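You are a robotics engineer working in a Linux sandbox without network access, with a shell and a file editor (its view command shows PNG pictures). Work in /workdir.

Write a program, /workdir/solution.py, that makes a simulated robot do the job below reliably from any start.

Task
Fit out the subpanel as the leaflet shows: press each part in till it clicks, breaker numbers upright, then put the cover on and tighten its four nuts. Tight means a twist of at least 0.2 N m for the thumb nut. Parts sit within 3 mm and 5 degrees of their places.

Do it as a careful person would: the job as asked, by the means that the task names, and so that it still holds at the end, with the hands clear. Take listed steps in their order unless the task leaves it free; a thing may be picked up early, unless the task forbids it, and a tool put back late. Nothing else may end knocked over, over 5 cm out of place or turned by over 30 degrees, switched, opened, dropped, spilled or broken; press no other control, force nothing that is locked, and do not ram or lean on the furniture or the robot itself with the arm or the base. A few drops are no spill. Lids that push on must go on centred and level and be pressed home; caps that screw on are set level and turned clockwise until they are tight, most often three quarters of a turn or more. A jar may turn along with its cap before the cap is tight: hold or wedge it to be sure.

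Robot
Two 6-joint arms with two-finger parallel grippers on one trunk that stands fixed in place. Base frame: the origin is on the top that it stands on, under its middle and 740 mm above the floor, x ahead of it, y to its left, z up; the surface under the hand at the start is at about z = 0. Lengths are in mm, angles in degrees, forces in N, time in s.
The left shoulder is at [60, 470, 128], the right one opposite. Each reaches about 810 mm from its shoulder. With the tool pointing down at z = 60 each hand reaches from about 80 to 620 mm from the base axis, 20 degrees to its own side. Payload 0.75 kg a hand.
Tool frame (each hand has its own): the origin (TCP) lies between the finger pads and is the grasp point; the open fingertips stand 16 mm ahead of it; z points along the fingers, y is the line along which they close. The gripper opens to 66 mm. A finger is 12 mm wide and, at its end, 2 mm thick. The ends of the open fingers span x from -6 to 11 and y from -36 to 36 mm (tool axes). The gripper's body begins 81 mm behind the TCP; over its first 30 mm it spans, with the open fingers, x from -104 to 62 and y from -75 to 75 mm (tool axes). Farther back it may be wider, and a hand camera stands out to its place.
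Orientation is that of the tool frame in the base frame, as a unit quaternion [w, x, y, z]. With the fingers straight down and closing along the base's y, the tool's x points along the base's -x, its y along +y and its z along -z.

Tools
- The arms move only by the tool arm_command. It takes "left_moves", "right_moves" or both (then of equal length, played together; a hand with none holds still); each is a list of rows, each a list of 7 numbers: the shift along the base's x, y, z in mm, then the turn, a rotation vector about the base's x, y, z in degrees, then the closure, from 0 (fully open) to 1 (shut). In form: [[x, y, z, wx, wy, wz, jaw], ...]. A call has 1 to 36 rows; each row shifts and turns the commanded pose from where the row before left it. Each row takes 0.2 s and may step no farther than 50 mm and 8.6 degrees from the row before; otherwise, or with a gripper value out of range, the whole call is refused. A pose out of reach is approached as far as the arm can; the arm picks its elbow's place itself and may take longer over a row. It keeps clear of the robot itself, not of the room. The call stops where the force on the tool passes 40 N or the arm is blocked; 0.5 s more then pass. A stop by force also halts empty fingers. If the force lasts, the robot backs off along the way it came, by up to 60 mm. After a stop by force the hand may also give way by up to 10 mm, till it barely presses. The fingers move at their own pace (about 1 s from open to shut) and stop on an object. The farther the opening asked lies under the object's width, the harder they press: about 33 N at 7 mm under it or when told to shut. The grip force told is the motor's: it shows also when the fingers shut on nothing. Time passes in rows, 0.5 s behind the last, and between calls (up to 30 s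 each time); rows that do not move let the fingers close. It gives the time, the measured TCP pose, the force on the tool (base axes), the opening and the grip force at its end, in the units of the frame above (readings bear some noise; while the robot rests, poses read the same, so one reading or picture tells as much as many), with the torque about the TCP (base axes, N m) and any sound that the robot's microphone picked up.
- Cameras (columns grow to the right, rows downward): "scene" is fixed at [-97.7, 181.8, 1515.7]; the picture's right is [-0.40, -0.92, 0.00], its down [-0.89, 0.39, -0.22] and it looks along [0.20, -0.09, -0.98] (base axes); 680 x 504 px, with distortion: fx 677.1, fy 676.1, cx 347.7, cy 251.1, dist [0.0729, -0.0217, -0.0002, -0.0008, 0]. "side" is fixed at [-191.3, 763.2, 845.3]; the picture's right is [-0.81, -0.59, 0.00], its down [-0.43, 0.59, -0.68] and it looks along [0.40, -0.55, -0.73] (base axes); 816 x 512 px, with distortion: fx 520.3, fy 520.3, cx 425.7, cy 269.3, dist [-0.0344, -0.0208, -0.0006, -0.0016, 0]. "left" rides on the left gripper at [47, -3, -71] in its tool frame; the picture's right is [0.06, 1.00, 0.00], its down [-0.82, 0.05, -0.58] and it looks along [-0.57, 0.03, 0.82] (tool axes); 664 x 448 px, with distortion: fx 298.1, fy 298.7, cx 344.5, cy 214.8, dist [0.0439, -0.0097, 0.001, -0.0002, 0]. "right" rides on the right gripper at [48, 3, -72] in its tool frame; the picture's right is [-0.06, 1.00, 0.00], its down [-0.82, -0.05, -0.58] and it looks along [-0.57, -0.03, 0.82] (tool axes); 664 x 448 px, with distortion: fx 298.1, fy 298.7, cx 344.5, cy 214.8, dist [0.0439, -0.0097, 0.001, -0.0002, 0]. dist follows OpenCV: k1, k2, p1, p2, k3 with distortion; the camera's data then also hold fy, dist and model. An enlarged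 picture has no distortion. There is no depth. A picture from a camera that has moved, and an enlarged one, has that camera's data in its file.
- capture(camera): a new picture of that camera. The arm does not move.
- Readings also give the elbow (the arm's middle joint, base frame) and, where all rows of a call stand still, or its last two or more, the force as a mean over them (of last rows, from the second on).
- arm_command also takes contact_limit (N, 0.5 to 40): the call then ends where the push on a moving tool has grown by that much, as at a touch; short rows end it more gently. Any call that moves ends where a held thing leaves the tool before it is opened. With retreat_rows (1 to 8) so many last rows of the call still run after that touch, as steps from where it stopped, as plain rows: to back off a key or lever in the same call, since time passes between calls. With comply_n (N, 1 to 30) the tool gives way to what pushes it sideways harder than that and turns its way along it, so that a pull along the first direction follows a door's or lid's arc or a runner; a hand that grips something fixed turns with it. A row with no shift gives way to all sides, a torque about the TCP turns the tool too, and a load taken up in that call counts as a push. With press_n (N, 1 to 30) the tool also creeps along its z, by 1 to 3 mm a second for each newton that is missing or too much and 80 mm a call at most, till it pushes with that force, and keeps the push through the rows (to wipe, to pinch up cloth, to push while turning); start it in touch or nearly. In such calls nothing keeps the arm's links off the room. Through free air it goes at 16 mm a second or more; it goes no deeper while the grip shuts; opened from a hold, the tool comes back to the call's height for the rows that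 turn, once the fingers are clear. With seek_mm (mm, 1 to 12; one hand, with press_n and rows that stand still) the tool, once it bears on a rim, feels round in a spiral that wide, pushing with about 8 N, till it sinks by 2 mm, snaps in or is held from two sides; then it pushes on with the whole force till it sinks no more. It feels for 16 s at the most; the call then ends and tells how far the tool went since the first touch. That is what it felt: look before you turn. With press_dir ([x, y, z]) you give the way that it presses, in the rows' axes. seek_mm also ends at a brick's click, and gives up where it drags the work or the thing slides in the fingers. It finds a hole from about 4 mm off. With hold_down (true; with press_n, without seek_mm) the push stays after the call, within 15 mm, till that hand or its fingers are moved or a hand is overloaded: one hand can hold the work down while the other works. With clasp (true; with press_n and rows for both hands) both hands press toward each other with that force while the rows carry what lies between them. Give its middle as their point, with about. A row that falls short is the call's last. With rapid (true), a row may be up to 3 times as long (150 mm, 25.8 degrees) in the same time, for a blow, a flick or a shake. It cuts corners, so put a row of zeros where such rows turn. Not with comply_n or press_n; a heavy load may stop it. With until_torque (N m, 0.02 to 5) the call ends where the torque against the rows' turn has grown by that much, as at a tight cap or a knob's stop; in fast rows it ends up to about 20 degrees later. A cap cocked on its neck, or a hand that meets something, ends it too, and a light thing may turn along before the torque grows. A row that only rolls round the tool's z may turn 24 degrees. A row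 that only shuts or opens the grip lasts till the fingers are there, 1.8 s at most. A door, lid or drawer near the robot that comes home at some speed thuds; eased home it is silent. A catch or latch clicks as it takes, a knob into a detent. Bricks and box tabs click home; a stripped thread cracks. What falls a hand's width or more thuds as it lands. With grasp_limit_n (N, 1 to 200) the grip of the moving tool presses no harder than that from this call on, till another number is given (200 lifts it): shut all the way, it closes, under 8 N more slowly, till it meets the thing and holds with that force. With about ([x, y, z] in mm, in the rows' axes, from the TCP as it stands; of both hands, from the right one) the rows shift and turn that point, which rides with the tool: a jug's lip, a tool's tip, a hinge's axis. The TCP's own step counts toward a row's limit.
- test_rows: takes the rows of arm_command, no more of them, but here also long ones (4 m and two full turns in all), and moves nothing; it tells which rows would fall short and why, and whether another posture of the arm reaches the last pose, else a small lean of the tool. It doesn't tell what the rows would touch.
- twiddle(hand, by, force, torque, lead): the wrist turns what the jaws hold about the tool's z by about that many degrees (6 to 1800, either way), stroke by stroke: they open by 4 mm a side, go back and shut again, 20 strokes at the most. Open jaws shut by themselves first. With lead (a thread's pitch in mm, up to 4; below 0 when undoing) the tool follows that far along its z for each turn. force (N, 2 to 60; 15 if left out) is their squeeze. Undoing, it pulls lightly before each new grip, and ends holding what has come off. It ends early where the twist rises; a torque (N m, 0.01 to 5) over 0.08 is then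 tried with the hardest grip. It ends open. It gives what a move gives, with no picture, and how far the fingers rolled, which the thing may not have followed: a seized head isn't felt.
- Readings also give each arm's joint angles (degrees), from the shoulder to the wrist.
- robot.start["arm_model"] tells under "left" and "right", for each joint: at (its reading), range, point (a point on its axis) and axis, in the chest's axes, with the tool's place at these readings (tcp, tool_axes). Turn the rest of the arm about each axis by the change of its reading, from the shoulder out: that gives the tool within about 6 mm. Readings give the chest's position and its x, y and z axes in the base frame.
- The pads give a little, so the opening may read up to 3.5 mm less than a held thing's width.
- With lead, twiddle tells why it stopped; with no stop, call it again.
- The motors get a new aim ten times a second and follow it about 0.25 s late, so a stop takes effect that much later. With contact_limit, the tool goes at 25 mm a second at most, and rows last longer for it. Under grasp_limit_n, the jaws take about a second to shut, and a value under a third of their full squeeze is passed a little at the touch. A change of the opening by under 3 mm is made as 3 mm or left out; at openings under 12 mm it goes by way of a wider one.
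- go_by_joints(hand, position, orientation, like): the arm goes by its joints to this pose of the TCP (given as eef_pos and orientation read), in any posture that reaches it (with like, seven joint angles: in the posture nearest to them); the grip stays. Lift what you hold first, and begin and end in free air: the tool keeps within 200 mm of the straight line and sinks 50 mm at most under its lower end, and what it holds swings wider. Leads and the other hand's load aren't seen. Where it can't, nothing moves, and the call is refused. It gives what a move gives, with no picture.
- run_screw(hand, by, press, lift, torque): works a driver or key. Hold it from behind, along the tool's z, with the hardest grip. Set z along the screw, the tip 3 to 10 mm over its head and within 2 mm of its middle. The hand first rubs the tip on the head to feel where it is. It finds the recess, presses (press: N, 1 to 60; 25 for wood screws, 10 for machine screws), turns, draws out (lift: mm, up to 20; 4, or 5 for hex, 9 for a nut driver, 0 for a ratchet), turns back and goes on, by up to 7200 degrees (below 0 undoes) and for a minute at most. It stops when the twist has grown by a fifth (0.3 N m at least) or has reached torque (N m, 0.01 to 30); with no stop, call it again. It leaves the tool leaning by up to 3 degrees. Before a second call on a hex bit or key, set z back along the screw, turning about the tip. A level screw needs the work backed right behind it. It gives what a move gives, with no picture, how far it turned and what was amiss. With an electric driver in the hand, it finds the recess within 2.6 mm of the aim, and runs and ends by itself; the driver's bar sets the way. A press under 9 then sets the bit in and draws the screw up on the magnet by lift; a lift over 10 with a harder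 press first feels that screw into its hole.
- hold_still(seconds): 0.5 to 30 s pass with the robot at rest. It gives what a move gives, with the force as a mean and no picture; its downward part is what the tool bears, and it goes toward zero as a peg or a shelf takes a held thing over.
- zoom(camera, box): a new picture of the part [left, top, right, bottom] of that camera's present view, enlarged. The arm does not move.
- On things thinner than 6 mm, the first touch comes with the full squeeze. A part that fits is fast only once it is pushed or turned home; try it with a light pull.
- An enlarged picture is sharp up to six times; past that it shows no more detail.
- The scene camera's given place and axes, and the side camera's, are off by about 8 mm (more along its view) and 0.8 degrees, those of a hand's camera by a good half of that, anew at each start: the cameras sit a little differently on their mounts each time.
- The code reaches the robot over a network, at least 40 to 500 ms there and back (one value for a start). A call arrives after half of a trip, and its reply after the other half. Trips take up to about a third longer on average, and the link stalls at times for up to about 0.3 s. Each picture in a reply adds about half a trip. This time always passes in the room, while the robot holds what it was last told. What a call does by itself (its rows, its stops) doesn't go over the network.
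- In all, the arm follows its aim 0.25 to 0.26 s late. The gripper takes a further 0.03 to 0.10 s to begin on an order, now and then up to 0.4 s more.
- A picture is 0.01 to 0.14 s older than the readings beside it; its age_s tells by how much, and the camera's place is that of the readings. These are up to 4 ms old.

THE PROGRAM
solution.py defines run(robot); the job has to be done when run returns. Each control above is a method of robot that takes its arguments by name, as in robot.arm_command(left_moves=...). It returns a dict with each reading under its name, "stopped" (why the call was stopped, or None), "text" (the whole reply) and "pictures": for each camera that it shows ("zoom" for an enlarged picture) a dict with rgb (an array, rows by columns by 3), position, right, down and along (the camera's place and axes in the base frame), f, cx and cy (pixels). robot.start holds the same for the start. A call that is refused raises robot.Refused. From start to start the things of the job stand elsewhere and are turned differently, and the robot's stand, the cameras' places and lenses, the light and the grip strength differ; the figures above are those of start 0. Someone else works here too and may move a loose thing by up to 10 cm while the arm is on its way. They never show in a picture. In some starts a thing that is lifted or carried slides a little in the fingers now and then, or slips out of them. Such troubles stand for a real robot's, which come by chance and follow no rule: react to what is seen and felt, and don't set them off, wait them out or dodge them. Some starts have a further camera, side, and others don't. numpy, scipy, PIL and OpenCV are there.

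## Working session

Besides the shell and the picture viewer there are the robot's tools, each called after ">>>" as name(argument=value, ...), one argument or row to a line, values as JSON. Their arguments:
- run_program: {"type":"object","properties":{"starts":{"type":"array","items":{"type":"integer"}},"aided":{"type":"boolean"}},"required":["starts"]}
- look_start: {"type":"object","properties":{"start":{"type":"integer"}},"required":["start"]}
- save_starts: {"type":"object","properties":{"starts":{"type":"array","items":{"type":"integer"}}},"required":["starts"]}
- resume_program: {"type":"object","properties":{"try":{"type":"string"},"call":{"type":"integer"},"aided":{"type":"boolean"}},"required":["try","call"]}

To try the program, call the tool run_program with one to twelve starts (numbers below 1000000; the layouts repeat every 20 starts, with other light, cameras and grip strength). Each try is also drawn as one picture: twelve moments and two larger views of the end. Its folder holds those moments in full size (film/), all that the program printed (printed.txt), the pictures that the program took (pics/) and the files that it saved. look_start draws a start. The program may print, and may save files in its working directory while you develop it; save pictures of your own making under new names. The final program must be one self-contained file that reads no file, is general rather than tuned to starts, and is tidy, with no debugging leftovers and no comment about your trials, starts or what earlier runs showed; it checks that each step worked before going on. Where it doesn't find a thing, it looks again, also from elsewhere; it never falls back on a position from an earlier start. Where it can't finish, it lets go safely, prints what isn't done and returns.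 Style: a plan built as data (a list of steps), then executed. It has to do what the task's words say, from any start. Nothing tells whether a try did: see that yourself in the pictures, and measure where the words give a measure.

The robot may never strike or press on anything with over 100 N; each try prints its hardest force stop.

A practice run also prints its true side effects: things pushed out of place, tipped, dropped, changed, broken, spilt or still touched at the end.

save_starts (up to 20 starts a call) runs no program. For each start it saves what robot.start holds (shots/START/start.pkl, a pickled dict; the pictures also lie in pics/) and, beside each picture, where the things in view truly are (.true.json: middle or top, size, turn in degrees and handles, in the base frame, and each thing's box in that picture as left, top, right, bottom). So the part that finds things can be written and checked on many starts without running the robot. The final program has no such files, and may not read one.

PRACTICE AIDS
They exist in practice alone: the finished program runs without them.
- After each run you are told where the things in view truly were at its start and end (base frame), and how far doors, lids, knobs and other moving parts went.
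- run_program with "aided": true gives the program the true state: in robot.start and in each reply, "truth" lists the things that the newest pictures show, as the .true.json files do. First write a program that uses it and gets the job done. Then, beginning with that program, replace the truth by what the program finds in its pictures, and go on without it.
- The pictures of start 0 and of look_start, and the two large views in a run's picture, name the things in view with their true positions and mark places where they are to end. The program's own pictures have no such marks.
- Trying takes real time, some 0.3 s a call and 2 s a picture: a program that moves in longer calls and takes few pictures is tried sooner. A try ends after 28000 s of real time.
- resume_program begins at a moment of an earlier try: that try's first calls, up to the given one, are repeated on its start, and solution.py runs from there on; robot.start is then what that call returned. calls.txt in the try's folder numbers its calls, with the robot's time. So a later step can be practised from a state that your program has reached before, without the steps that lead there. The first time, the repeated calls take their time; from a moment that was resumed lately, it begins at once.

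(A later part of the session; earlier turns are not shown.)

```bash
cd /workdir && for s in 46 44; do echo "== $s"; grep -v "settle\|reset\|view \|checkpoint\|lower\|stroke" runs/030_start$s/log.txt | sed -n '/stock/,$p' | cut -c1-230 | awk 'NR<=48' | grep -v "stock \(red\|blue\|yellow\|double\|bush\|lug\)"; done
```

```text
== 46
#54 stock cover [(0.9, [314.7, 403.2, 3.8])]
#54 stock ground bar [(0.64, [255.1, -359.4, 67.5])]
#54 stock neutral bar []
#54 stock thumb nut [(0.77, [581.3, 393.4, -2.9]), (0.76, [537.7, 341.8, -4.6]), (0.73, [559.8, 460.8, -1.1]), (0.7, [495.1, 270.7, -3.3])]
#70 lost ['bushing', 'neutral bar']
#76 inspect neutral bar 3 [(-0.8, 0.28, 0)]
#80 lead neutral bar 0.28 [367.39  90.49  35.14]
#86 inspect neutral bar 3 [(-0.18, 0.19, 2), (-0.19, 0.19, 2), (-0.07, 0.32, 2), (-0.07, 0.32, 2), (-0.5, 0.08, 1), (-0.57, 0.1, 1), (-0.5, 0.19, 1), (-0.49, 0.11, 1), (-0.55, 0.11, 1), (-0.05, 0.28, 2), (-0.11, 0.21, 2), (-0.56, 
#90 lead neutral bar 0.26 [ 35.19  38.96 124.1 ]
#96 inspect neutral bar 3 [(-0.19, 0.02, 1), (-0.26, 0.06, 1), (-0.24, 0.08, 1), (-0.24, 0.06, 0), (-0.31, 0.04, 0), (-0.21, 0.06, 1), (-0.27, 0.03, 0), (-0.0, 0.25, 2), (-0.2, 0.11, 1), (-0.21, 0.09, 1), (0.0, 0.2, 1), (-0.15, 0.
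#101 lead neutral bar 0.3 [364.16 -29.06  27.11]
#107 inspect neutral bar 3 [(-0.55, 0.13, 1), (-0.53, 0.1, 1), (0.1, 0.39, 2), (0.07, 0.32, 2), (-0.37, 0.54, 2), (0.02, 0.17, 2), (-0.53, 0.11, 2), (-0.5, 0.1, 1), (-0.23, 0.14, 2), (-0.15, 0.12, 1), (0.08, 0.32, 2), (-0.32, 0.09
#111 lead neutral bar 0.37 [ 31.39 -38.94 121.67]
#117 inspect neutral bar 3 [(0.02, 0.17, 1), (0.01, 0.14, 1), (-0.28, 0.02, 1), (-0.28, 0.02, 2), (-0.28, 0.01, 1), (-0.27, 0.02, 1), (-0.29, 0.02, 1), (-0.09, 0.13, 1), (-0.29, 0.02, 1), (-0.3, 0.02, 1), (-0.27, 0.02, 1), (-0.28,
#126 lead neutral bar 0.22 [577.96  44.14 117.81]
#133 inspect neutral bar 3 [(-0.24, 0.1, 1), (-0.34, 0.04, 1), (-0.14, 0.06, 1), (0.01, 0.0, 2), (0.0, 0.01, 2), (-0.17, 0.01, 2), (-0.13, 0.0, 2), (-0.09, 0.02, 2), (-0.03, 0.0, 2), (-0.24, 0.01, 2), (0.01, 0.01, 2), (0.01, 0.02,
#147 lead neutral bar 0.45 [652.52  72.26   6.3 ]
#153 inspect neutral bar 3 [(0.03, 0.0, 2), (0.18, 0.21, 2), (0.01, 0.04, 1), (0.07, 0.11, 0), (-0.02, 0.02, 1), (-0.02, 0.02, 0), (-0.02, 0.02, 1), (0.02, 0.04, 1), (0.05, 0.04, 1), (-0.03, 0.04, 0), (-0.03, 0.07, 1), (0.01, 0.05
#158 lead neutral bar 0.16 [ 508.05 -175.19  105.45]
#164 inspect neutral bar 3 [(-0.23, 0.09, 1), (-0.41, 0.06, 1), (-0.43, 0.05, 1), (-0.31, 0.06, 1), (-0.4, 0.11, 1), (-0.26, 0.06, 1), (-0.44, 0.02, 1), (-0.32, 0.06, 1), (-0.23, 0.1, 1), (-0.4, 0.04, 2), (-0.44, 0.06, 1), (-0.28,
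#168 lead neutral bar 0.16 [ 42.7  -10.05 142.48]
#175 inspect neutral bar 3 [(-0.3, 0.01, 1), (-0.33, 0.03, 1), (-0.38, 0.01, 1), (-0.38, 0.05, 1), (-0.38, 0.05, 1), (-0.31, 0.01, 1), (-0.43, 0.01, 1), (-0.36, 0.01, 2), (-0.38, 0.02, 2), (-0.38, 0.02, 1), (-0.37, 0.01, 2), (-0.4
#185 lead neutral bar 0.24 [-29.4  488.05  27.26]
#194 inspect neutral bar 3 [(-0.25, 0.02, 1), (-0.13, 0.11, 1), (-0.33, 0.02, 1), (-0.14, 0.1, 1), (-0.32, 0.02, 1), (-0.39, 0.12, 1), (-0.09, 0.06, 1), (-0.17, 0.07, 2), (-0.18, 0.05, 1), (-0.19, 0.03, 2), (-0.45, 0.01, 1), (-0.2
#204 lead neutral bar 0.43 [ 589.24 -180.67    6.11]
#204 inspect neutral bar 0 []
#209 lead neutral bar 0.28 [ 67.86 568.68  27.72]
#215 inspect neutral bar 3 [(-0.37, 0.01, 1), (-0.35, 0.01, 1), (-0.29, 0.01, 1), (-0.36, 0.01, 1), (-0.37, 0.01, 1), (-0.36, 0.0, 1), (-0.31, 0.04, 1), (-0.35, 0.01, 1), (-0.34, 0.02, 1), (-0.39, 0.01, 1), (-0.38, 0.0, 1), (-0.37
#230 lead neutral bar 0.21 [130.18 463.54 112.36]
#236 inspect neutral bar 3 [(-0.23, 0.21, 1), (-0.29, 0.13, 2), (-0.16, 0.31, 1), (-0.39, 0.02, 1), (-0.4, 0.02, 1), (-0.37, 0.01, 1), (-0.29, 0.11, 1), (0.48, 0.45, 2), (-0.17, 0.3, 1), (-0.36, 0.1, 1), (-0.36, 0.13, 1), (-0.42, 
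#236 found [203.22 478.19   5.63] [-0.68 -0.06 -0.73] [-0.73 -0.04  0.68] False
#236 inspect bushing 0 []
#243 inspect bushing 3 [(0.04, 0.18, 0), (0.05, 0.19, 0)]
#248 lead bushing 0.33 [364.13 100.95  26.51]
#254 inspect bushing 3 [(-0.17, 0.16, 1), (-0.52, 0.17, 1), (-0.33, 0.14, 0), (-0.23, 0.11, 1), (-0.1, 0.21, 1), (-0.52, 0.1, 1), (-0.62, 0.15, 2), (-0.33, 0.12, 0), (-0.54, 0.06, 1), (-0.18, 0.13, 1)]
#258 lead bushing 0.22 [ 28.8   39.94 124.05]
#264 inspect bushing 3 [(-0.21, 0.02, 0), (-0.23, 0.01, 1), (-0.18, 0.03, 1), (-0.18, 0.05, 1), (-0.18, 0.06, 2), (-0.29, 0.1, 0), (-0.32, 0.02, 2), (-0.3, 0.02, 1), (-0.38, 0.04, 1), (-0.52, 0.03, 0), (-0.52, 0.03, 0), (-0.33, 0.
#269 lead bushing 0.44 [364.74 -32.35  26.25]
#275 inspect bushing 3 [(-0.18, 0.1, 1), (-0.31, 0.22, 1), (-0.49, 0.09, 1), (-0.21, 0.08, 2), (-0.49, 0.09, 1), (-0.48, 0.15, 1), (-0.48, 0.08, 0), (-0.55, 0.11, 2), (-0.14, 0.2, 1), (-0.42, 0.07, 1), (-0.16, 0.14, 2)]
#279 lead bushing 0.53 [ 29.27 -39.6  122.59]
#285 inspect bushing 3 [(-0.13, 0.11, 0), (-0.21, 0.13, 1), (-0.08, 0.09, 1), (-0.09, 0.12, 0), (0.0, 0.19, 0), (-0.08, 0.1, 1), (-0.26, 0.14, 0), (-0.14, 0.11, 2), (-0.19, 0.13, 1), (-0.28, 0.12, 1), (-0.36, 0.06, 1), (-0.31, 0.0
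#294 lead bushing 0.2 [399.88  30.21  21.24]
== 44
#54 stock cover [(0.88, [283.8, 461.4, -1.7])]
#54 stock ground bar [(0.51, [277.6, -379.1, 100.2])]
#54 stock neutral bar [(0.67, [193.3, -317.5, 109.3])]
#54 stock thumb nut [(0.73, [527.8, 520.7, -6.0]), (0.7, [526.3, 322.4, 3.7]), (0.69, [487.5, 452.5, 5.2]), (0.68, [505.3, 404.0, -6.6])]
#54 route cover left True tilt 0.26 0.87 0.1 [283.82 461.43  -1.71] [292.01 102.58   0.21]
#57 spot cover 0.89 0.91 [-0.29 -0.23  0.19 -0.17  0.31  0.01]
#60 gripped cover 11.5 [ 0.22  0.   -0.16  0.13  0.11  0.54]
#61 standing 0.7 [-0.13 -0.6   0.01 -0.    0.01 -0.  ] [-0.06 -1.38 -0.07  0.07  0.43  0.1 ]
#61 DROP cover wall [ -0.82 153.76 108.03]
#62 FAILED cover dropped on purpose
#81 lost ['cover']
#81 lead cover 0.35 [296.81 247.27  75.51]
#87 inspect cover 3 [(0.83, 0.71, 0), (0.53, 0.46, 0), (-0.01, 0.1, 0), (0.49, 0.46, 0), (-0.07, 0.06, 0), (-0.08, 0.06, 0)]
#87 found [286.81 320.42  64.61] [0.   0.36 0.93] [ 1.   -0.01 -0.  ] False
#87 route cover left True tilt 20.92 0.57 0.1 [286.76 316.05  -0.29] [292.01 102.58   0.21]
#90 spot cover 0.8 0.91 [ 0.1  -0.04  0.64  0.01  0.03 -0.02]
#94 gripped cover 11.5 [ 0.75 -0.16  0.43 -0.01  0.01  0.21]
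#95 standing 0.65 [-0.17  0.6   0.25 -0.01  0.23 -0.55] [ 0.08 -2.31  0.17  0.15  0.18  0.22]
#97 hold cover 0.71 1.4 [ 0.09 -0.04 -0.19 -0.18 -0.35  0.1 ]
#106 route thumb nut left True tilt 0.26 0.75 1.89 [527.8  520.72 -81.04] [ 187.52  236.2  -149.79]
#109 spot thumb nut 0.78 0.91 [-0.08 -0.03  0.43 -0.01  0.02 -0.  ]
#112 gripped thumb nut 25.2 [ 0.89  0.48  0.51 -0.05  0.26  0.1 ]
#113 standing 0.59 [ 0.02 -0.68 -0.   -0.   -0.   -0.  ] [ 0.11  0.51 -0.9   0.1  -0.03  0.  ]
#113 DROP thumb nut any [-76.88 148.66 108.47]
#114 FAILED thumb nut 1 dropped on purpose
#133 lost ['thumb nut']
#133 lead thumb nut 0.47 [290.28 321.1    4.76]
#139 inspect thumb nut 3 [(0.61, 0.5, 0), (0.6, 0.49, 2), (0.56, 0.43, 0), (0.47, 0.35, 0), (0.36, 0.3, 1), (0.41, 0.31, 0), (0.39, 0.27, 1), (0.27, 0.18, 1), (0.52, 0.41, 2)]
#139 found [288.64 321.83   2.51] [0.01 0.06 1.  ] [-0.89  0.45 -0.02] True
#139 route thumb nut left True tilt 0.26 0.75 1.89 [ 288.59  321.59 -116.83] [ 187.52  236.2  -149.79]
#142 spot thumb nut 0.75 0.91 [-1.09  0.75  0.16  0.    0.01 -0.  ]
#145 gripped thumb nut 25.2 [ 0.69 -0.22 -0.54  0.23  0.13  0.09]
#146 standing 0.64 [0. 0. 0. 0. 0. 0.] [ 0.1   0.17 -3.35 -1.01  0.12 -0.  ]
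#148 hold thumb nut 0.63 0.7 [-0.02  0.31 -0.49  0.75 -0.04 -0.  ]
#156 pull 0.1 [-0.44  0.83 -1.29]
#157 spins 0 300
#160 nut 0.37 [ 0.42 -0.4  -0.62] hand [-0.73 -0.44  6.32]
#167 nut 0.33 [ 0.26 -0.16 -0.15] hand [-0.62  0.34 -0.67]
#167 FAILED thumb nut 1 the thumb nut does not show on its stud
#170 spins 0 300
#172 nut 0.57 [ 0.28 -0.59 -3.2 ] hand [ 0.06 -0.2  28.76]
#179 nut 0.36 [ 0.36 -0.45 -0.13] hand [-0.53 -0.17 -3.09]
```

```bash
cd /workdir && wc -l src/*.py && ls runs | tail -20
```

```text
    15 src/a0_head.py
   399 src/a_geo.py
   113 src/b_models.py
     5 src/build.py
   220 src/c_find.py
   365 src/d_arm.py
   203 src/e_ways.py
   608 src/f_job.py
    54 src/z_plan.py
  1982 total
027_start14
028_start0
029_start30
029_start31
029_start32
029_start33
029_start34
029_start35
029_start36
029_start37
029_start38
029_start39
030_start40
030_start41
030_start42
030_start43
030_start44
030_start45
030_start46
030_start47
```

```bash
cd /workdir && cat src/a0_head.py src/a_geo.py
```

```text
"""Fits out the subpanel: bushings, bars, lug covers, breakers, the cover and its four thumb nuts.

Lengths are in mm, angles in degrees, forces in N. Poses are 4 x 4 matrices in the base frame.
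"""
from copy import copy
from dataclasses import dataclass, field
from functools import cached_property, lru_cache
from itertools import islice, product

import cv2
import numpy as np
from scipy.optimize import least_squares
from scipy.spatial.transform import Rotation


# ---------------------------------------------------------------- poses

def pose(position=(0, 0, 0), rotation=None):
    T = np.eye(4)
    T[:3, 3] = position
    if rotation is not None:
        T[:3, :3] = rotation
    return T


def turn(*degrees):
    """Rotation matrix of a rotation vector in degrees."""
    return Rotation.from_rotvec(np.ravel(degrees).astype(float), degrees=True).as_matrix()


def angles(R):
    return Rotation.from_matrix(R[:3, :3]).as_rotvec(degrees=True)


def inv(T):
    return pose(-T[:3, :3].T @ T[:3, 3], T[:3, :3].T)


def apply(T, points):
    return np.asarray(points, float) @ T[:3, :3].T + T[:3, 3]


def nudge(six):
    return pose(six[:3], turn(six[3:]))


def six(T):
    return np.r_[T[:3, 3], angles(T)]


def gap(A, B):
    """The shift and turn, in base axes, that lead from pose A to pose B."""
    return np.r_[B[:3, 3] - A[:3, 3], angles(B[:3, :3] @ A[:3, :3].T)]


def shifted(T, *shift):
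    return pose(shift) @ T


def level(x, y, yaw=0.0, z=0.0):
    return pose((x, y, z), turn(0, 0, yaw))


def yaw_of(T):
    return np.degrees(np.arctan2(T[1, 0], T[0, 0]))


def square(axes):
    """The rotation nearest to these three axes."""
    u, _, v = np.linalg.svd(np.array(axes, float).T)
    return u @ v


def unit(v):
    return v / np.maximum(np.linalg.norm(v, axis=-1, keepdims=True), 1e-9)


# ---------------------------------------------------------------- shapes

WOOD, WHITE, BLACK, DARK, GREY = (160, 138, 104), (210, 210, 208), (55, 55, 57), (62, 63, 66), (135, 140, 148)
YELLOW, RED, BLUE, GREEN, COPPER = (200, 163, 42), (168, 60, 58), (58, 90, 150), (50, 108, 66), (190, 110, 65)
METALS = STEEL, TIN, BRASS, SHEET = (185, 187, 191), (165, 165, 166), (158, 120, 54), (135, 142, 155)


def tone(rgb):
    """Colours in a space where a change of light is only an offset: brightness and two hues."""
    mix = np.array([[0.2, 0.2, 0.2], [0.7, -0.7, 0.0], [0.4, 0.4, -0.8]], np.float32)
    return np.log(np.asarray(rgb, np.float32) + 14) @ mix.T


BOX_EDGES = [(a, a | bit) for bit in (1, 2, 4) for a in range(8) if not a & bit]
BOX_FACES = [(0, 2, 6, 4), (1, 3, 7, 5), (0, 1, 5, 4), (2, 3, 7, 6), (0, 1, 3, 2), (4, 5, 7, 6)]


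def box(x, y, z, colour, weight=1.0):
    return np.array([(a, b, c) for c in z for b in y for a in x], float), colour, weight


class Shape:
    """Six-sided blocks (8 corners, colour, weight) and upright drums (x, y, radius, low, high, colour, weight)."""

    def __init__(self, blocks=(), drums=(), spacing=3.0):
        self.corners = np.array([b[0] for b in blocks], float).reshape(-1, 8, 3)
        self.drums = np.array([d[:5] for d in drums], float).reshape(-1, 5)
        solids = list(blocks) + list(drums)
        self.colours = np.array([s[-2] for s in solids], float)
        self.tops = self.colours  # their colours where they face up
        self.weights = np.array([s[-1] for s in solids], float)
        faces = self.corners[:, BOX_FACES]
        normals = unit(np.cross(faces[:, :, 2] - faces[:, :, 0], faces[:, :, 3] - faces[:, :, 1]))
        outward = faces.mean(2) - self.corners.mean(1)[:, None]
        self.normals = normals * np.sign((normals * outward).sum(-1, keepdims=True))
        self.offsets = (self.normals * faces.mean(2)).sum(-1)
        points, tangents, owner = [], [], []

        def steps(length):
            n = max(1, int(round(length / spacing)))
            return (np.arange(n)[:, None] + 0.5) / n

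        for i, c in enumerate(self.corners):
            for a, b in BOX_EDGES:
                t = steps(np.linalg.norm(c[b] - c[a]))
                points.append(c[a] + t * (c[b] - c[a]))
                tangents.append(np.tile(unit(c[b] - c[a]), (len(t), 1)))
                owner += [i] * len(t)
        for i, (x, y, r, low, high) in enumerate(self.drums):
            for z in (low, high):
                a = 2 * np.pi * steps(2 * np.pi * r + 10 * spacing)[:, 0]
                points.append(np.c_[x + r * np.cos(a), y + r * np.sin(a), z + 0 * a])
                tangents.append(np.c_[-np.sin(a), np.cos(a), 0 * a])
                owner += [len(self.corners) + i] * len(a)
        self.points, self.tangents, self.owner = np.vstack(points), np.vstack(tangents), np.array(owner)
        self.size = np.ptp(self.points, axis=0)
        self.centre = self.points.min(0) + self.size / 2
        self.radius = np.linalg.norm(self.points - self.centre, axis=1).max() + spacing

    @cached_property
    def glaring(self):
        """The same shape with a lamp mirrored in its metal."""
        twin, metal = copy(self), [[tuple(colour) in METALS] for colour in self.colours]
        twin.tops = np.where(metal, np.minimum(1.7 * self.colours, 255), self.colours)
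        return twin

    def tones(self, solids, upward):
        upward = np.clip(upward, 0, 1)[..., None]
        return tone(0.7 * (1 - upward) * self.colours[solids] + upward * self.tops[solids])

    @cached_property
    def skin(self):
        """About 400 points spread over the surface, with their normals and the numbers of their solids."""
        cell, found = np.sqrt(self.size @ np.roll(self.size, 1) / 230), []
        ticks = np.arange(-self.radius // cell, self.radius // cell + 1) * cell + cell / 2
        for axis, across, along in (sign * np.roll(np.eye(3), k, 0) for k in range(3) for sign in (1, -1)):
            eye = self.centre + 1e4 * axis
            rays = unit(np.array([a * across + b * along for a in ticks for b in ticks]) - 1e4 * axis)
            depth, solid, normal = self.cast(eye, rays)
            hit = np.isfinite(depth)
            found.append((eye + depth[hit, None] * rays[hit], normal[hit], solid[hit]))
        return [np.concatenate(column) for column in zip(*found)]

    def outline(self, eye):
        """Points on the edges, with the drums' flanks as seen from eye: places, directions, weights."""
        points, tangents, owner = [self.points], [self.tangents], [self.owner]
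        for i, (x, y, r, low, high) in enumerate(self.drums):
            away = np.hypot(eye[0] - x, eye[1] - y)
            side = np.arccos(min(r / max(away, 1e-6), 1.0))
            a = np.arctan2(eye[1] - y, eye[0] - x) + np.repeat([side, -side], 5)
            z = np.tile(low + (high - low) * np.linspace(0.15, 0.85, 5), 2)
            points.append(np.c_[x + r * np.cos(a), y + r * np.sin(a), z])
            tangents.append(np.tile([0.0, 0.0, 1.0], (10, 1)))
            owner.append(np.full(10, len(self.corners) + i))
        return np.vstack(points), np.vstack(tangents), self.weights[np.concatenate(owner)]

    def distance(self, points):
        """About how far the nearest of the points lies outside the shape."""
        nearest = [(np.einsum("bfk,nk->nbf", self.normals, points) - self.offsets).max(-1).min(initial=np.inf)]
        for x, y, r, low, high in self.drums:
            aside = np.hypot(points[:, 0] - x, points[:, 1] - y) - r
            nearest.append(np.max([aside, low - points[:, 2], points[:, 2] - high], 0).min())
        return min(nearest)

    def cast(self, eye, rays):
        """Where rays from eye first meet the shape: distance, solid and surface normal."""
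        n, rays = len(rays), np.where(np.abs(rays) < 1e-9, 1e-9, rays)
        depth, solid, normal = np.full(n, np.inf), np.zeros(n, int), np.zeros((n, 3))
        for i, (normals, offsets) in enumerate(zip(self.normals, self.offsets)):
            rate = normals @ rays.T
            t = (offsets - normals @ eye)[:, None] / np.where(np.abs(rate) < 1e-12, 1e-12, rate)
            entry = np.where(rate < 0, t, -np.inf)
            near, far = entry.max(0), np.where(rate >= 0, t, np.inf).min(0)
            hit = (near <= far) & (near > 0) & (near < depth)
            depth[hit], solid[hit], normal[hit] = near[hit], i, normals[entry[:, hit].argmax(0)]
        flat = (rays[:, :2] ** 2).sum(1)
        for i, (x, y, r, low, high) in enumerate(self.drums):
            off = eye[:2] - (x, y)
            middle = -(rays[:, :2] @ off) / flat
            half = middle ** 2 - (off @ off - r * r) / flat
            root = np.sqrt(np.maximum(half, 0))
            a, b = (low - eye[2]) / rays[:, 2], (high - eye[2]) / rays[:, 2]
            near = np.maximum(middle - root, np.minimum(a, b))
            hit = (half > 0) & (near <= np.minimum(middle + root, np.maximum(a, b))) & (near > 0) & (near < depth)
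            flank = np.c_[(off + near[hit, None] * rays[hit, :2]) / r, np.zeros(hit.sum())]
            lid = np.outer(-np.sign(rays[hit, 2]), (0, 0, 1))
            depth[hit], solid[hit] = near[hit], len(self.corners) + i
            normal[hit] = np.where((near > middle - root)[hit, None], lid, flank)
        return depth, solid, normal


# ---------------------------------------------------------------- pictures

TABLE = np.array([[-40, -700], [680, 700]])  # the corners of the area where things may be
WORKTOP = np.array([[50, -510], [560, 600]])  # and of that where they may be put


def within(area, points):
    return ((points[..., :2] >= area[0]) & (points[..., :2] <= area[1])).all(-1)


class Picture:
    """A camera's picture with its lens and its place. hand lists the fingers that show in it."""

    def __init__(self, data):
        self.rgb = np.asarray(data["rgb"])
        self.size = np.array(self.rgb.shape[1::-1])
        self.focal = np.array([data["f"], data.get("fy", data["f"])], float)
        self.centre = np.array([data["cx"], data["cy"]], float) - 0.5
        self.dist = np.asarray(data.get("dist", np.zeros(5)), float)
        self.place = pose(data["position"], square([data["right"], data["down"], data["along"]]))
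        self.hand = []

    @property
    def eye(self):
        return self.place[:3, 3]

    @lru_cache(14)
    def tones(self, blur):
        return tone(cv2.GaussianBlur(self.rgb.astype(np.float32), (0, 0), blur))

    @cached_property
    def tint(self):
        """How far light and colour cast shift the tone of the wooden top, which is the yellowest wide face."""
        off = self.tones(1.2)[::6, ::6] - tone(WOOD)
        rays = self.rays(np.indices(off.shape[:2])[::-1].transpose(1, 2, 0) * 6.0)
        off = off[(np.abs(off) < (0.45, 0.15, 0.22)).all(-1) & within(WORKTOP, self.eye - rays * self.eye[2] / rays[..., 2:])]
        return np.median(off[off[:, 2] > np.percentile(off[:, 2], 85) - 0.07], axis=0) if len(off) > 50 else np.zeros(3)

    def project(self, points):
        """Where points of the camera's own frame show."""
        flat = points[..., :2] / np.maximum(points[..., 2:], 1e-3)
        x, y = flat[..., 0], flat[..., 1]
        k1, k2, p1, p2, k3 = self.dist
        r2 = np.minimum(x * x + y * y, 3.0)
        gain = 1 + r2 * (k1 + r2 * (k2 + r2 * k3))
        bent = np.stack([x * gain + 2 * p1 * x * y + p2 * (r2 + 2 * x * x),
                         y * gain + 2 * p2 * x * y + p1 * (r2 + 2 * y * y)], -1)
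        return bent * self.focal + self.centre

    def pixels(self, points):
        return self.project(apply(inv(self.place), points))

    def rays(self, pixels):
        points = np.ones(np.shape(pixels)[:-1] + (3,))
        points[..., :2] = (pixels - self.centre) / self.focal
        for _ in range(4):
            points[..., :2] += (pixels - self.project(points)) / self.focal
        return unit(points) @ self.place[:3, :3].T

    def scale(self, T):
        """Pixels to a millimetre at that pose."""
        return self.focal[0] / np.linalg.norm(T[:3, 3] - self.eye)

    def inside(self, pixels, margin=3):
        return ((pixels >= margin) & (pixels <= self.size - 1 - margin)).all(-1)

    def shows(self, points, scene):
        """Which of the points lie in the picture and behind nothing of the scene."""
        offsets = points - self.eye
        shown = (offsets @ self.place[:3, 2] > 8) & self.inside(self.pixels(points))
        depth, _ = trace([*scene, *self.hand], self.eye, unit(offsets[shown]))
        shown[shown] = depth > np.linalg.norm(offsets[shown], axis=1) - 0.15
        return shown


def sample(image, pixels):
    grid = pixels.reshape(len(pixels), -1, 2).astype(np.float32)
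    values = cv2.remap(image, grid, None, cv2.INTER_LINEAR, borderMode=cv2.BORDER_REPLICATE)
    return values.reshape(pixels.shape[:-1] + image.shape[2:])


def trace(scene, eye, rays):
    """What rays from the eye meet in a scene, a list of (shape, pose): the distance and the tone."""
    depth, tones = np.full(len(rays), np.inf), np.tile(tone(WOOD), (len(rays), 1))
    for shape, T in scene:
        toward = apply(T, shape.centre) - eye
        near = np.flatnonzero(toward @ toward - (rays @ toward) ** 2 < shape.radius ** 2)
        if len(near):
            distance, solid, normal = shape.cast(apply(inv(T), eye), rays[near] @ T[:3, :3])
            hit = distance < depth[near]
            depth[near[hit]], tones[near[hit]] = distance[hit], shape.tones(solid[hit], normal[hit] @ T[2, :3])
    return depth, tones


class Relief:
    """A map, round some points, of the greatest height that the scene has within reach of each place."""

    CELL = 2.0

    def __init__(self, scene, points, reach=0):
        self.corner = points[:, :2].min(0) - reach - self.CELL
        grid = np.indices(self.cells(points[:, :2].max(0) + reach) + 2).transpose(1, 2, 0) * self.CELL + self.corner
        eye = np.r_[grid.mean((0, 1)), 1e6]
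        depth, _ = trace(scene, eye, unit(np.dstack([grid, 0 * grid[..., 0]]).reshape(-1, 3) - eye))
        round_about = cv2.getStructuringElement(cv2.MORPH_ELLIPSE, (2 * int(reach / self.CELL) + 1,) * 2)
        self.heights = cv2.dilate(np.maximum(eye[2] - depth, 0).reshape(grid.shape[:2]), round_about)

    def cells(self, points):
        return np.round((points[..., :2] - self.corner) / self.CELL).astype(int)

    def lift(self, points):
        """How far a body with these points has to rise so that it just rests on the scene."""
        cells = np.clip(self.cells(points), 0, np.array(self.heights.shape) - 1)
        return (self.heights[cells[..., 0], cells[..., 1]] - points[..., 2]).max(-1)


class Edges:
    """The edges of a shape that a picture should show, at most so many points of them, and the step of tone across."""

    def __init__(self, picture, shape, T, others=(), gap=1.5, most=5000):
        self.picture, scene = picture, [(shape, T), *others]
        self.points, self.tangents, self.weights = shape.outline(apply(inv(T), picture.eye))
        self.keep((self.weights > 0) & picture.shows(apply(T, self.points), scene))
        pixels, normals = self.at(T)
        plus, minus = (trace(scene + picture.hand, picture.eye, picture.rays(pixels + s * gap * normals))[1] for s in (1, -1))
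        contrast = np.linalg.norm(plus - minus, axis=1)
        self.weights = self.weights * np.clip(contrast / 0.35, 0.25, 1)
        clear = np.flatnonzero(contrast > 0.06)
        clear = clear[np.linspace(0, len(clear) - 1, min(len(clear), most)).astype(int)]
        self.steps = (plus - minus)[clear]
        self.keep(clear)

    def keep(self, chosen):
        self.points, self.tangents, self.weights = self.points[chosen], self.tangents[chosen], self.weights[chosen]

    def at(self, T):
        pixels = self.picture.pixels(apply(T, self.points))
        along = unit(self.picture.pixels(apply(T, self.points + 0.1 * self.tangents)) - pixels)
        return pixels, along[:, ::-1] * (1, -1)

    def likeness(self, steps):
        """How well seen steps of tone (edges, trials, 3) agree with the expected ones, from -1 to 1."""
        want = self.steps[:, None]
        return 2 * (steps * want).sum(-1) / ((steps ** 2).sum(-1) + (want ** 2).sum(-1) + 0.005)

    def search(self, T, reach):
        """Looks across each edge for its step: the pixels found, the edge's normals and how sure each find is."""
        pixels, normals = self.at(T)
        offsets = np.arange(-reach - 2, reach + 2.01, 0.5)
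        strip = sample(self.picture.tones(0.7 if reach <= 5 else 1.2), pixels[:, None] + offsets[:, None] * normals[:, None])
        slope = ((strip[:, 5:-3] - strip[:, 3:-5]) * unit(self.steps)[:, None]).sum(-1)
        alike = self.likeness(strip[:, 8:] - strip[:, :-8])
        offsets = offsets[4:-4]
        peak = (slope[:, 1:-1] >= slope[:, :-2]) & (slope[:, 1:-1] > slope[:, 2:]) & (slope[:, 1:-1] > 0.01)
        merit = peak * alike[:, 1:-1] * (1 - 0.5 * (offsets[1:-1] / reach) ** 2)
        best, rows = merit.argmax(1) + 1, np.arange(len(pixels))
        a, b, c = slope[rows, best - 1], slope[rows, best], slope[rows, best + 1]
        found = offsets[best] + 0.25 * np.clip((a - c) / np.minimum(a - 2 * b + c, -1e-9), -1, 1)
        sure = np.clip((alike[rows, best] - 0.25) / 0.4, 0, 1) * (merit.max(1) > 0)
        return pixels + found[:, None] * normals, normals, sure

    def misses(self, T, goals, normals, frame):
        """How many pixels each edge lies off its goal, and what shifts and turns of the frame do to that."""
        points = apply(T, self.points)
        pixels = self.picture.pixels(points)
        slopes = np.stack([((self.picture.pixels(points + 0.01 * axis) - pixels) * normals).sum(1) * 100
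                           for axis in frame[:3, :3].T], 1)
        return ((goals - pixels) * normals).sum(1), np.c_[slopes, np.radians(np.cross(apply(inv(frame), points), slopes))]


def fit(pictures, shape, T, spread, others=(), reaches=(8, 5, 3, 2), pivot=np.eye(4), prior=None):
    """Moves a shape onto its edges in the pictures. spread is how far it may be off the prior, along and about
    the axes of pivot, a pose in its own frame. Returns its pose, the share of its edges found and the covariance."""
    prior, stiffness = T if prior is None else prior, np.diag(1 / np.square(spread))
    for i, reach in enumerate(reaches):
        if i % 2 == 0:
            views = [edges for picture in pictures if len((edges := Edges(picture, shape, T, others)).points) >= 8]
            if not views:
                return T, 0.0, np.linalg.inv(stiffness)
        goals, normals, sure = zip(*(edges.search(T, reach) for edges in views))
        weights, sure = np.concatenate([edges.weights for edges in views]), np.concatenate(sure)
        for _ in range(4):
            miss, J = map(np.concatenate, zip(*(e.misses(T, *found, T @ pivot) for e, *found in zip(views, goals, normals))))
            w = weights * sure / (1 + (miss / (0.3 * reach)) ** 2) ** 2
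            normal = J.T @ (J * w[:, None]) + stiffness
            drift = six(inv(T @ pivot) @ prior @ pivot)
            T = T @ pivot @ nudge(np.linalg.solve(normal, J.T @ (w * miss) + stiffness @ drift)) @ inv(pivot)
    hits = np.split(sure * (np.abs(miss) < 1.2), np.cumsum([len(edges.weights) for edges in views])[:-1])
    shares = [np.average(hit, weights=edges.weights) + 1e-3 for hit, edges in zip(hits, views)]
    return T, np.exp(np.average(np.log(shares), weights=[len(hit) ** 0.5 for hit in hits])), np.linalg.inv(normal)


def sweep(picture, shape, T, reach, others=(), rolls=(0,), step=3):
    """Slides the shape's edges over the picture, by turning the camera; returns the pose where they agree best."""
    edges = Edges(picture, shape, T, others, 2.5, 250)
    if len(edges.points) < 8:
        return T
    ticks = np.degrees(np.arange(-reach, reach + 0.1, step) / picture.focal[0])
    trials = Rotation.from_rotvec([(a, b, c) for a in ticks for b in ticks for c in rolls], degrees=True).as_matrix()
    across, back = 2.5 * edges.at(T)[1][:, None], inv(picture.place)
    seen, tones, scores = apply(back @ T, edges.points), picture.tones(1.5), []
    for chunk in np.array_split(trials, len(trials) // 2000 + 1):
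        pixels = picture.project(np.einsum("kij,nj->nki", chunk, seen, optimize=True).astype(np.float32))
        alike = edges.likeness(sample(tones, pixels + across) - sample(tones, pixels - across))
        scores.append(edges.weights @ np.maximum(alike, 0))
    return picture.place @ pose(rotation=trials[np.concatenate(scores).argmax()]) @ back @ T
```

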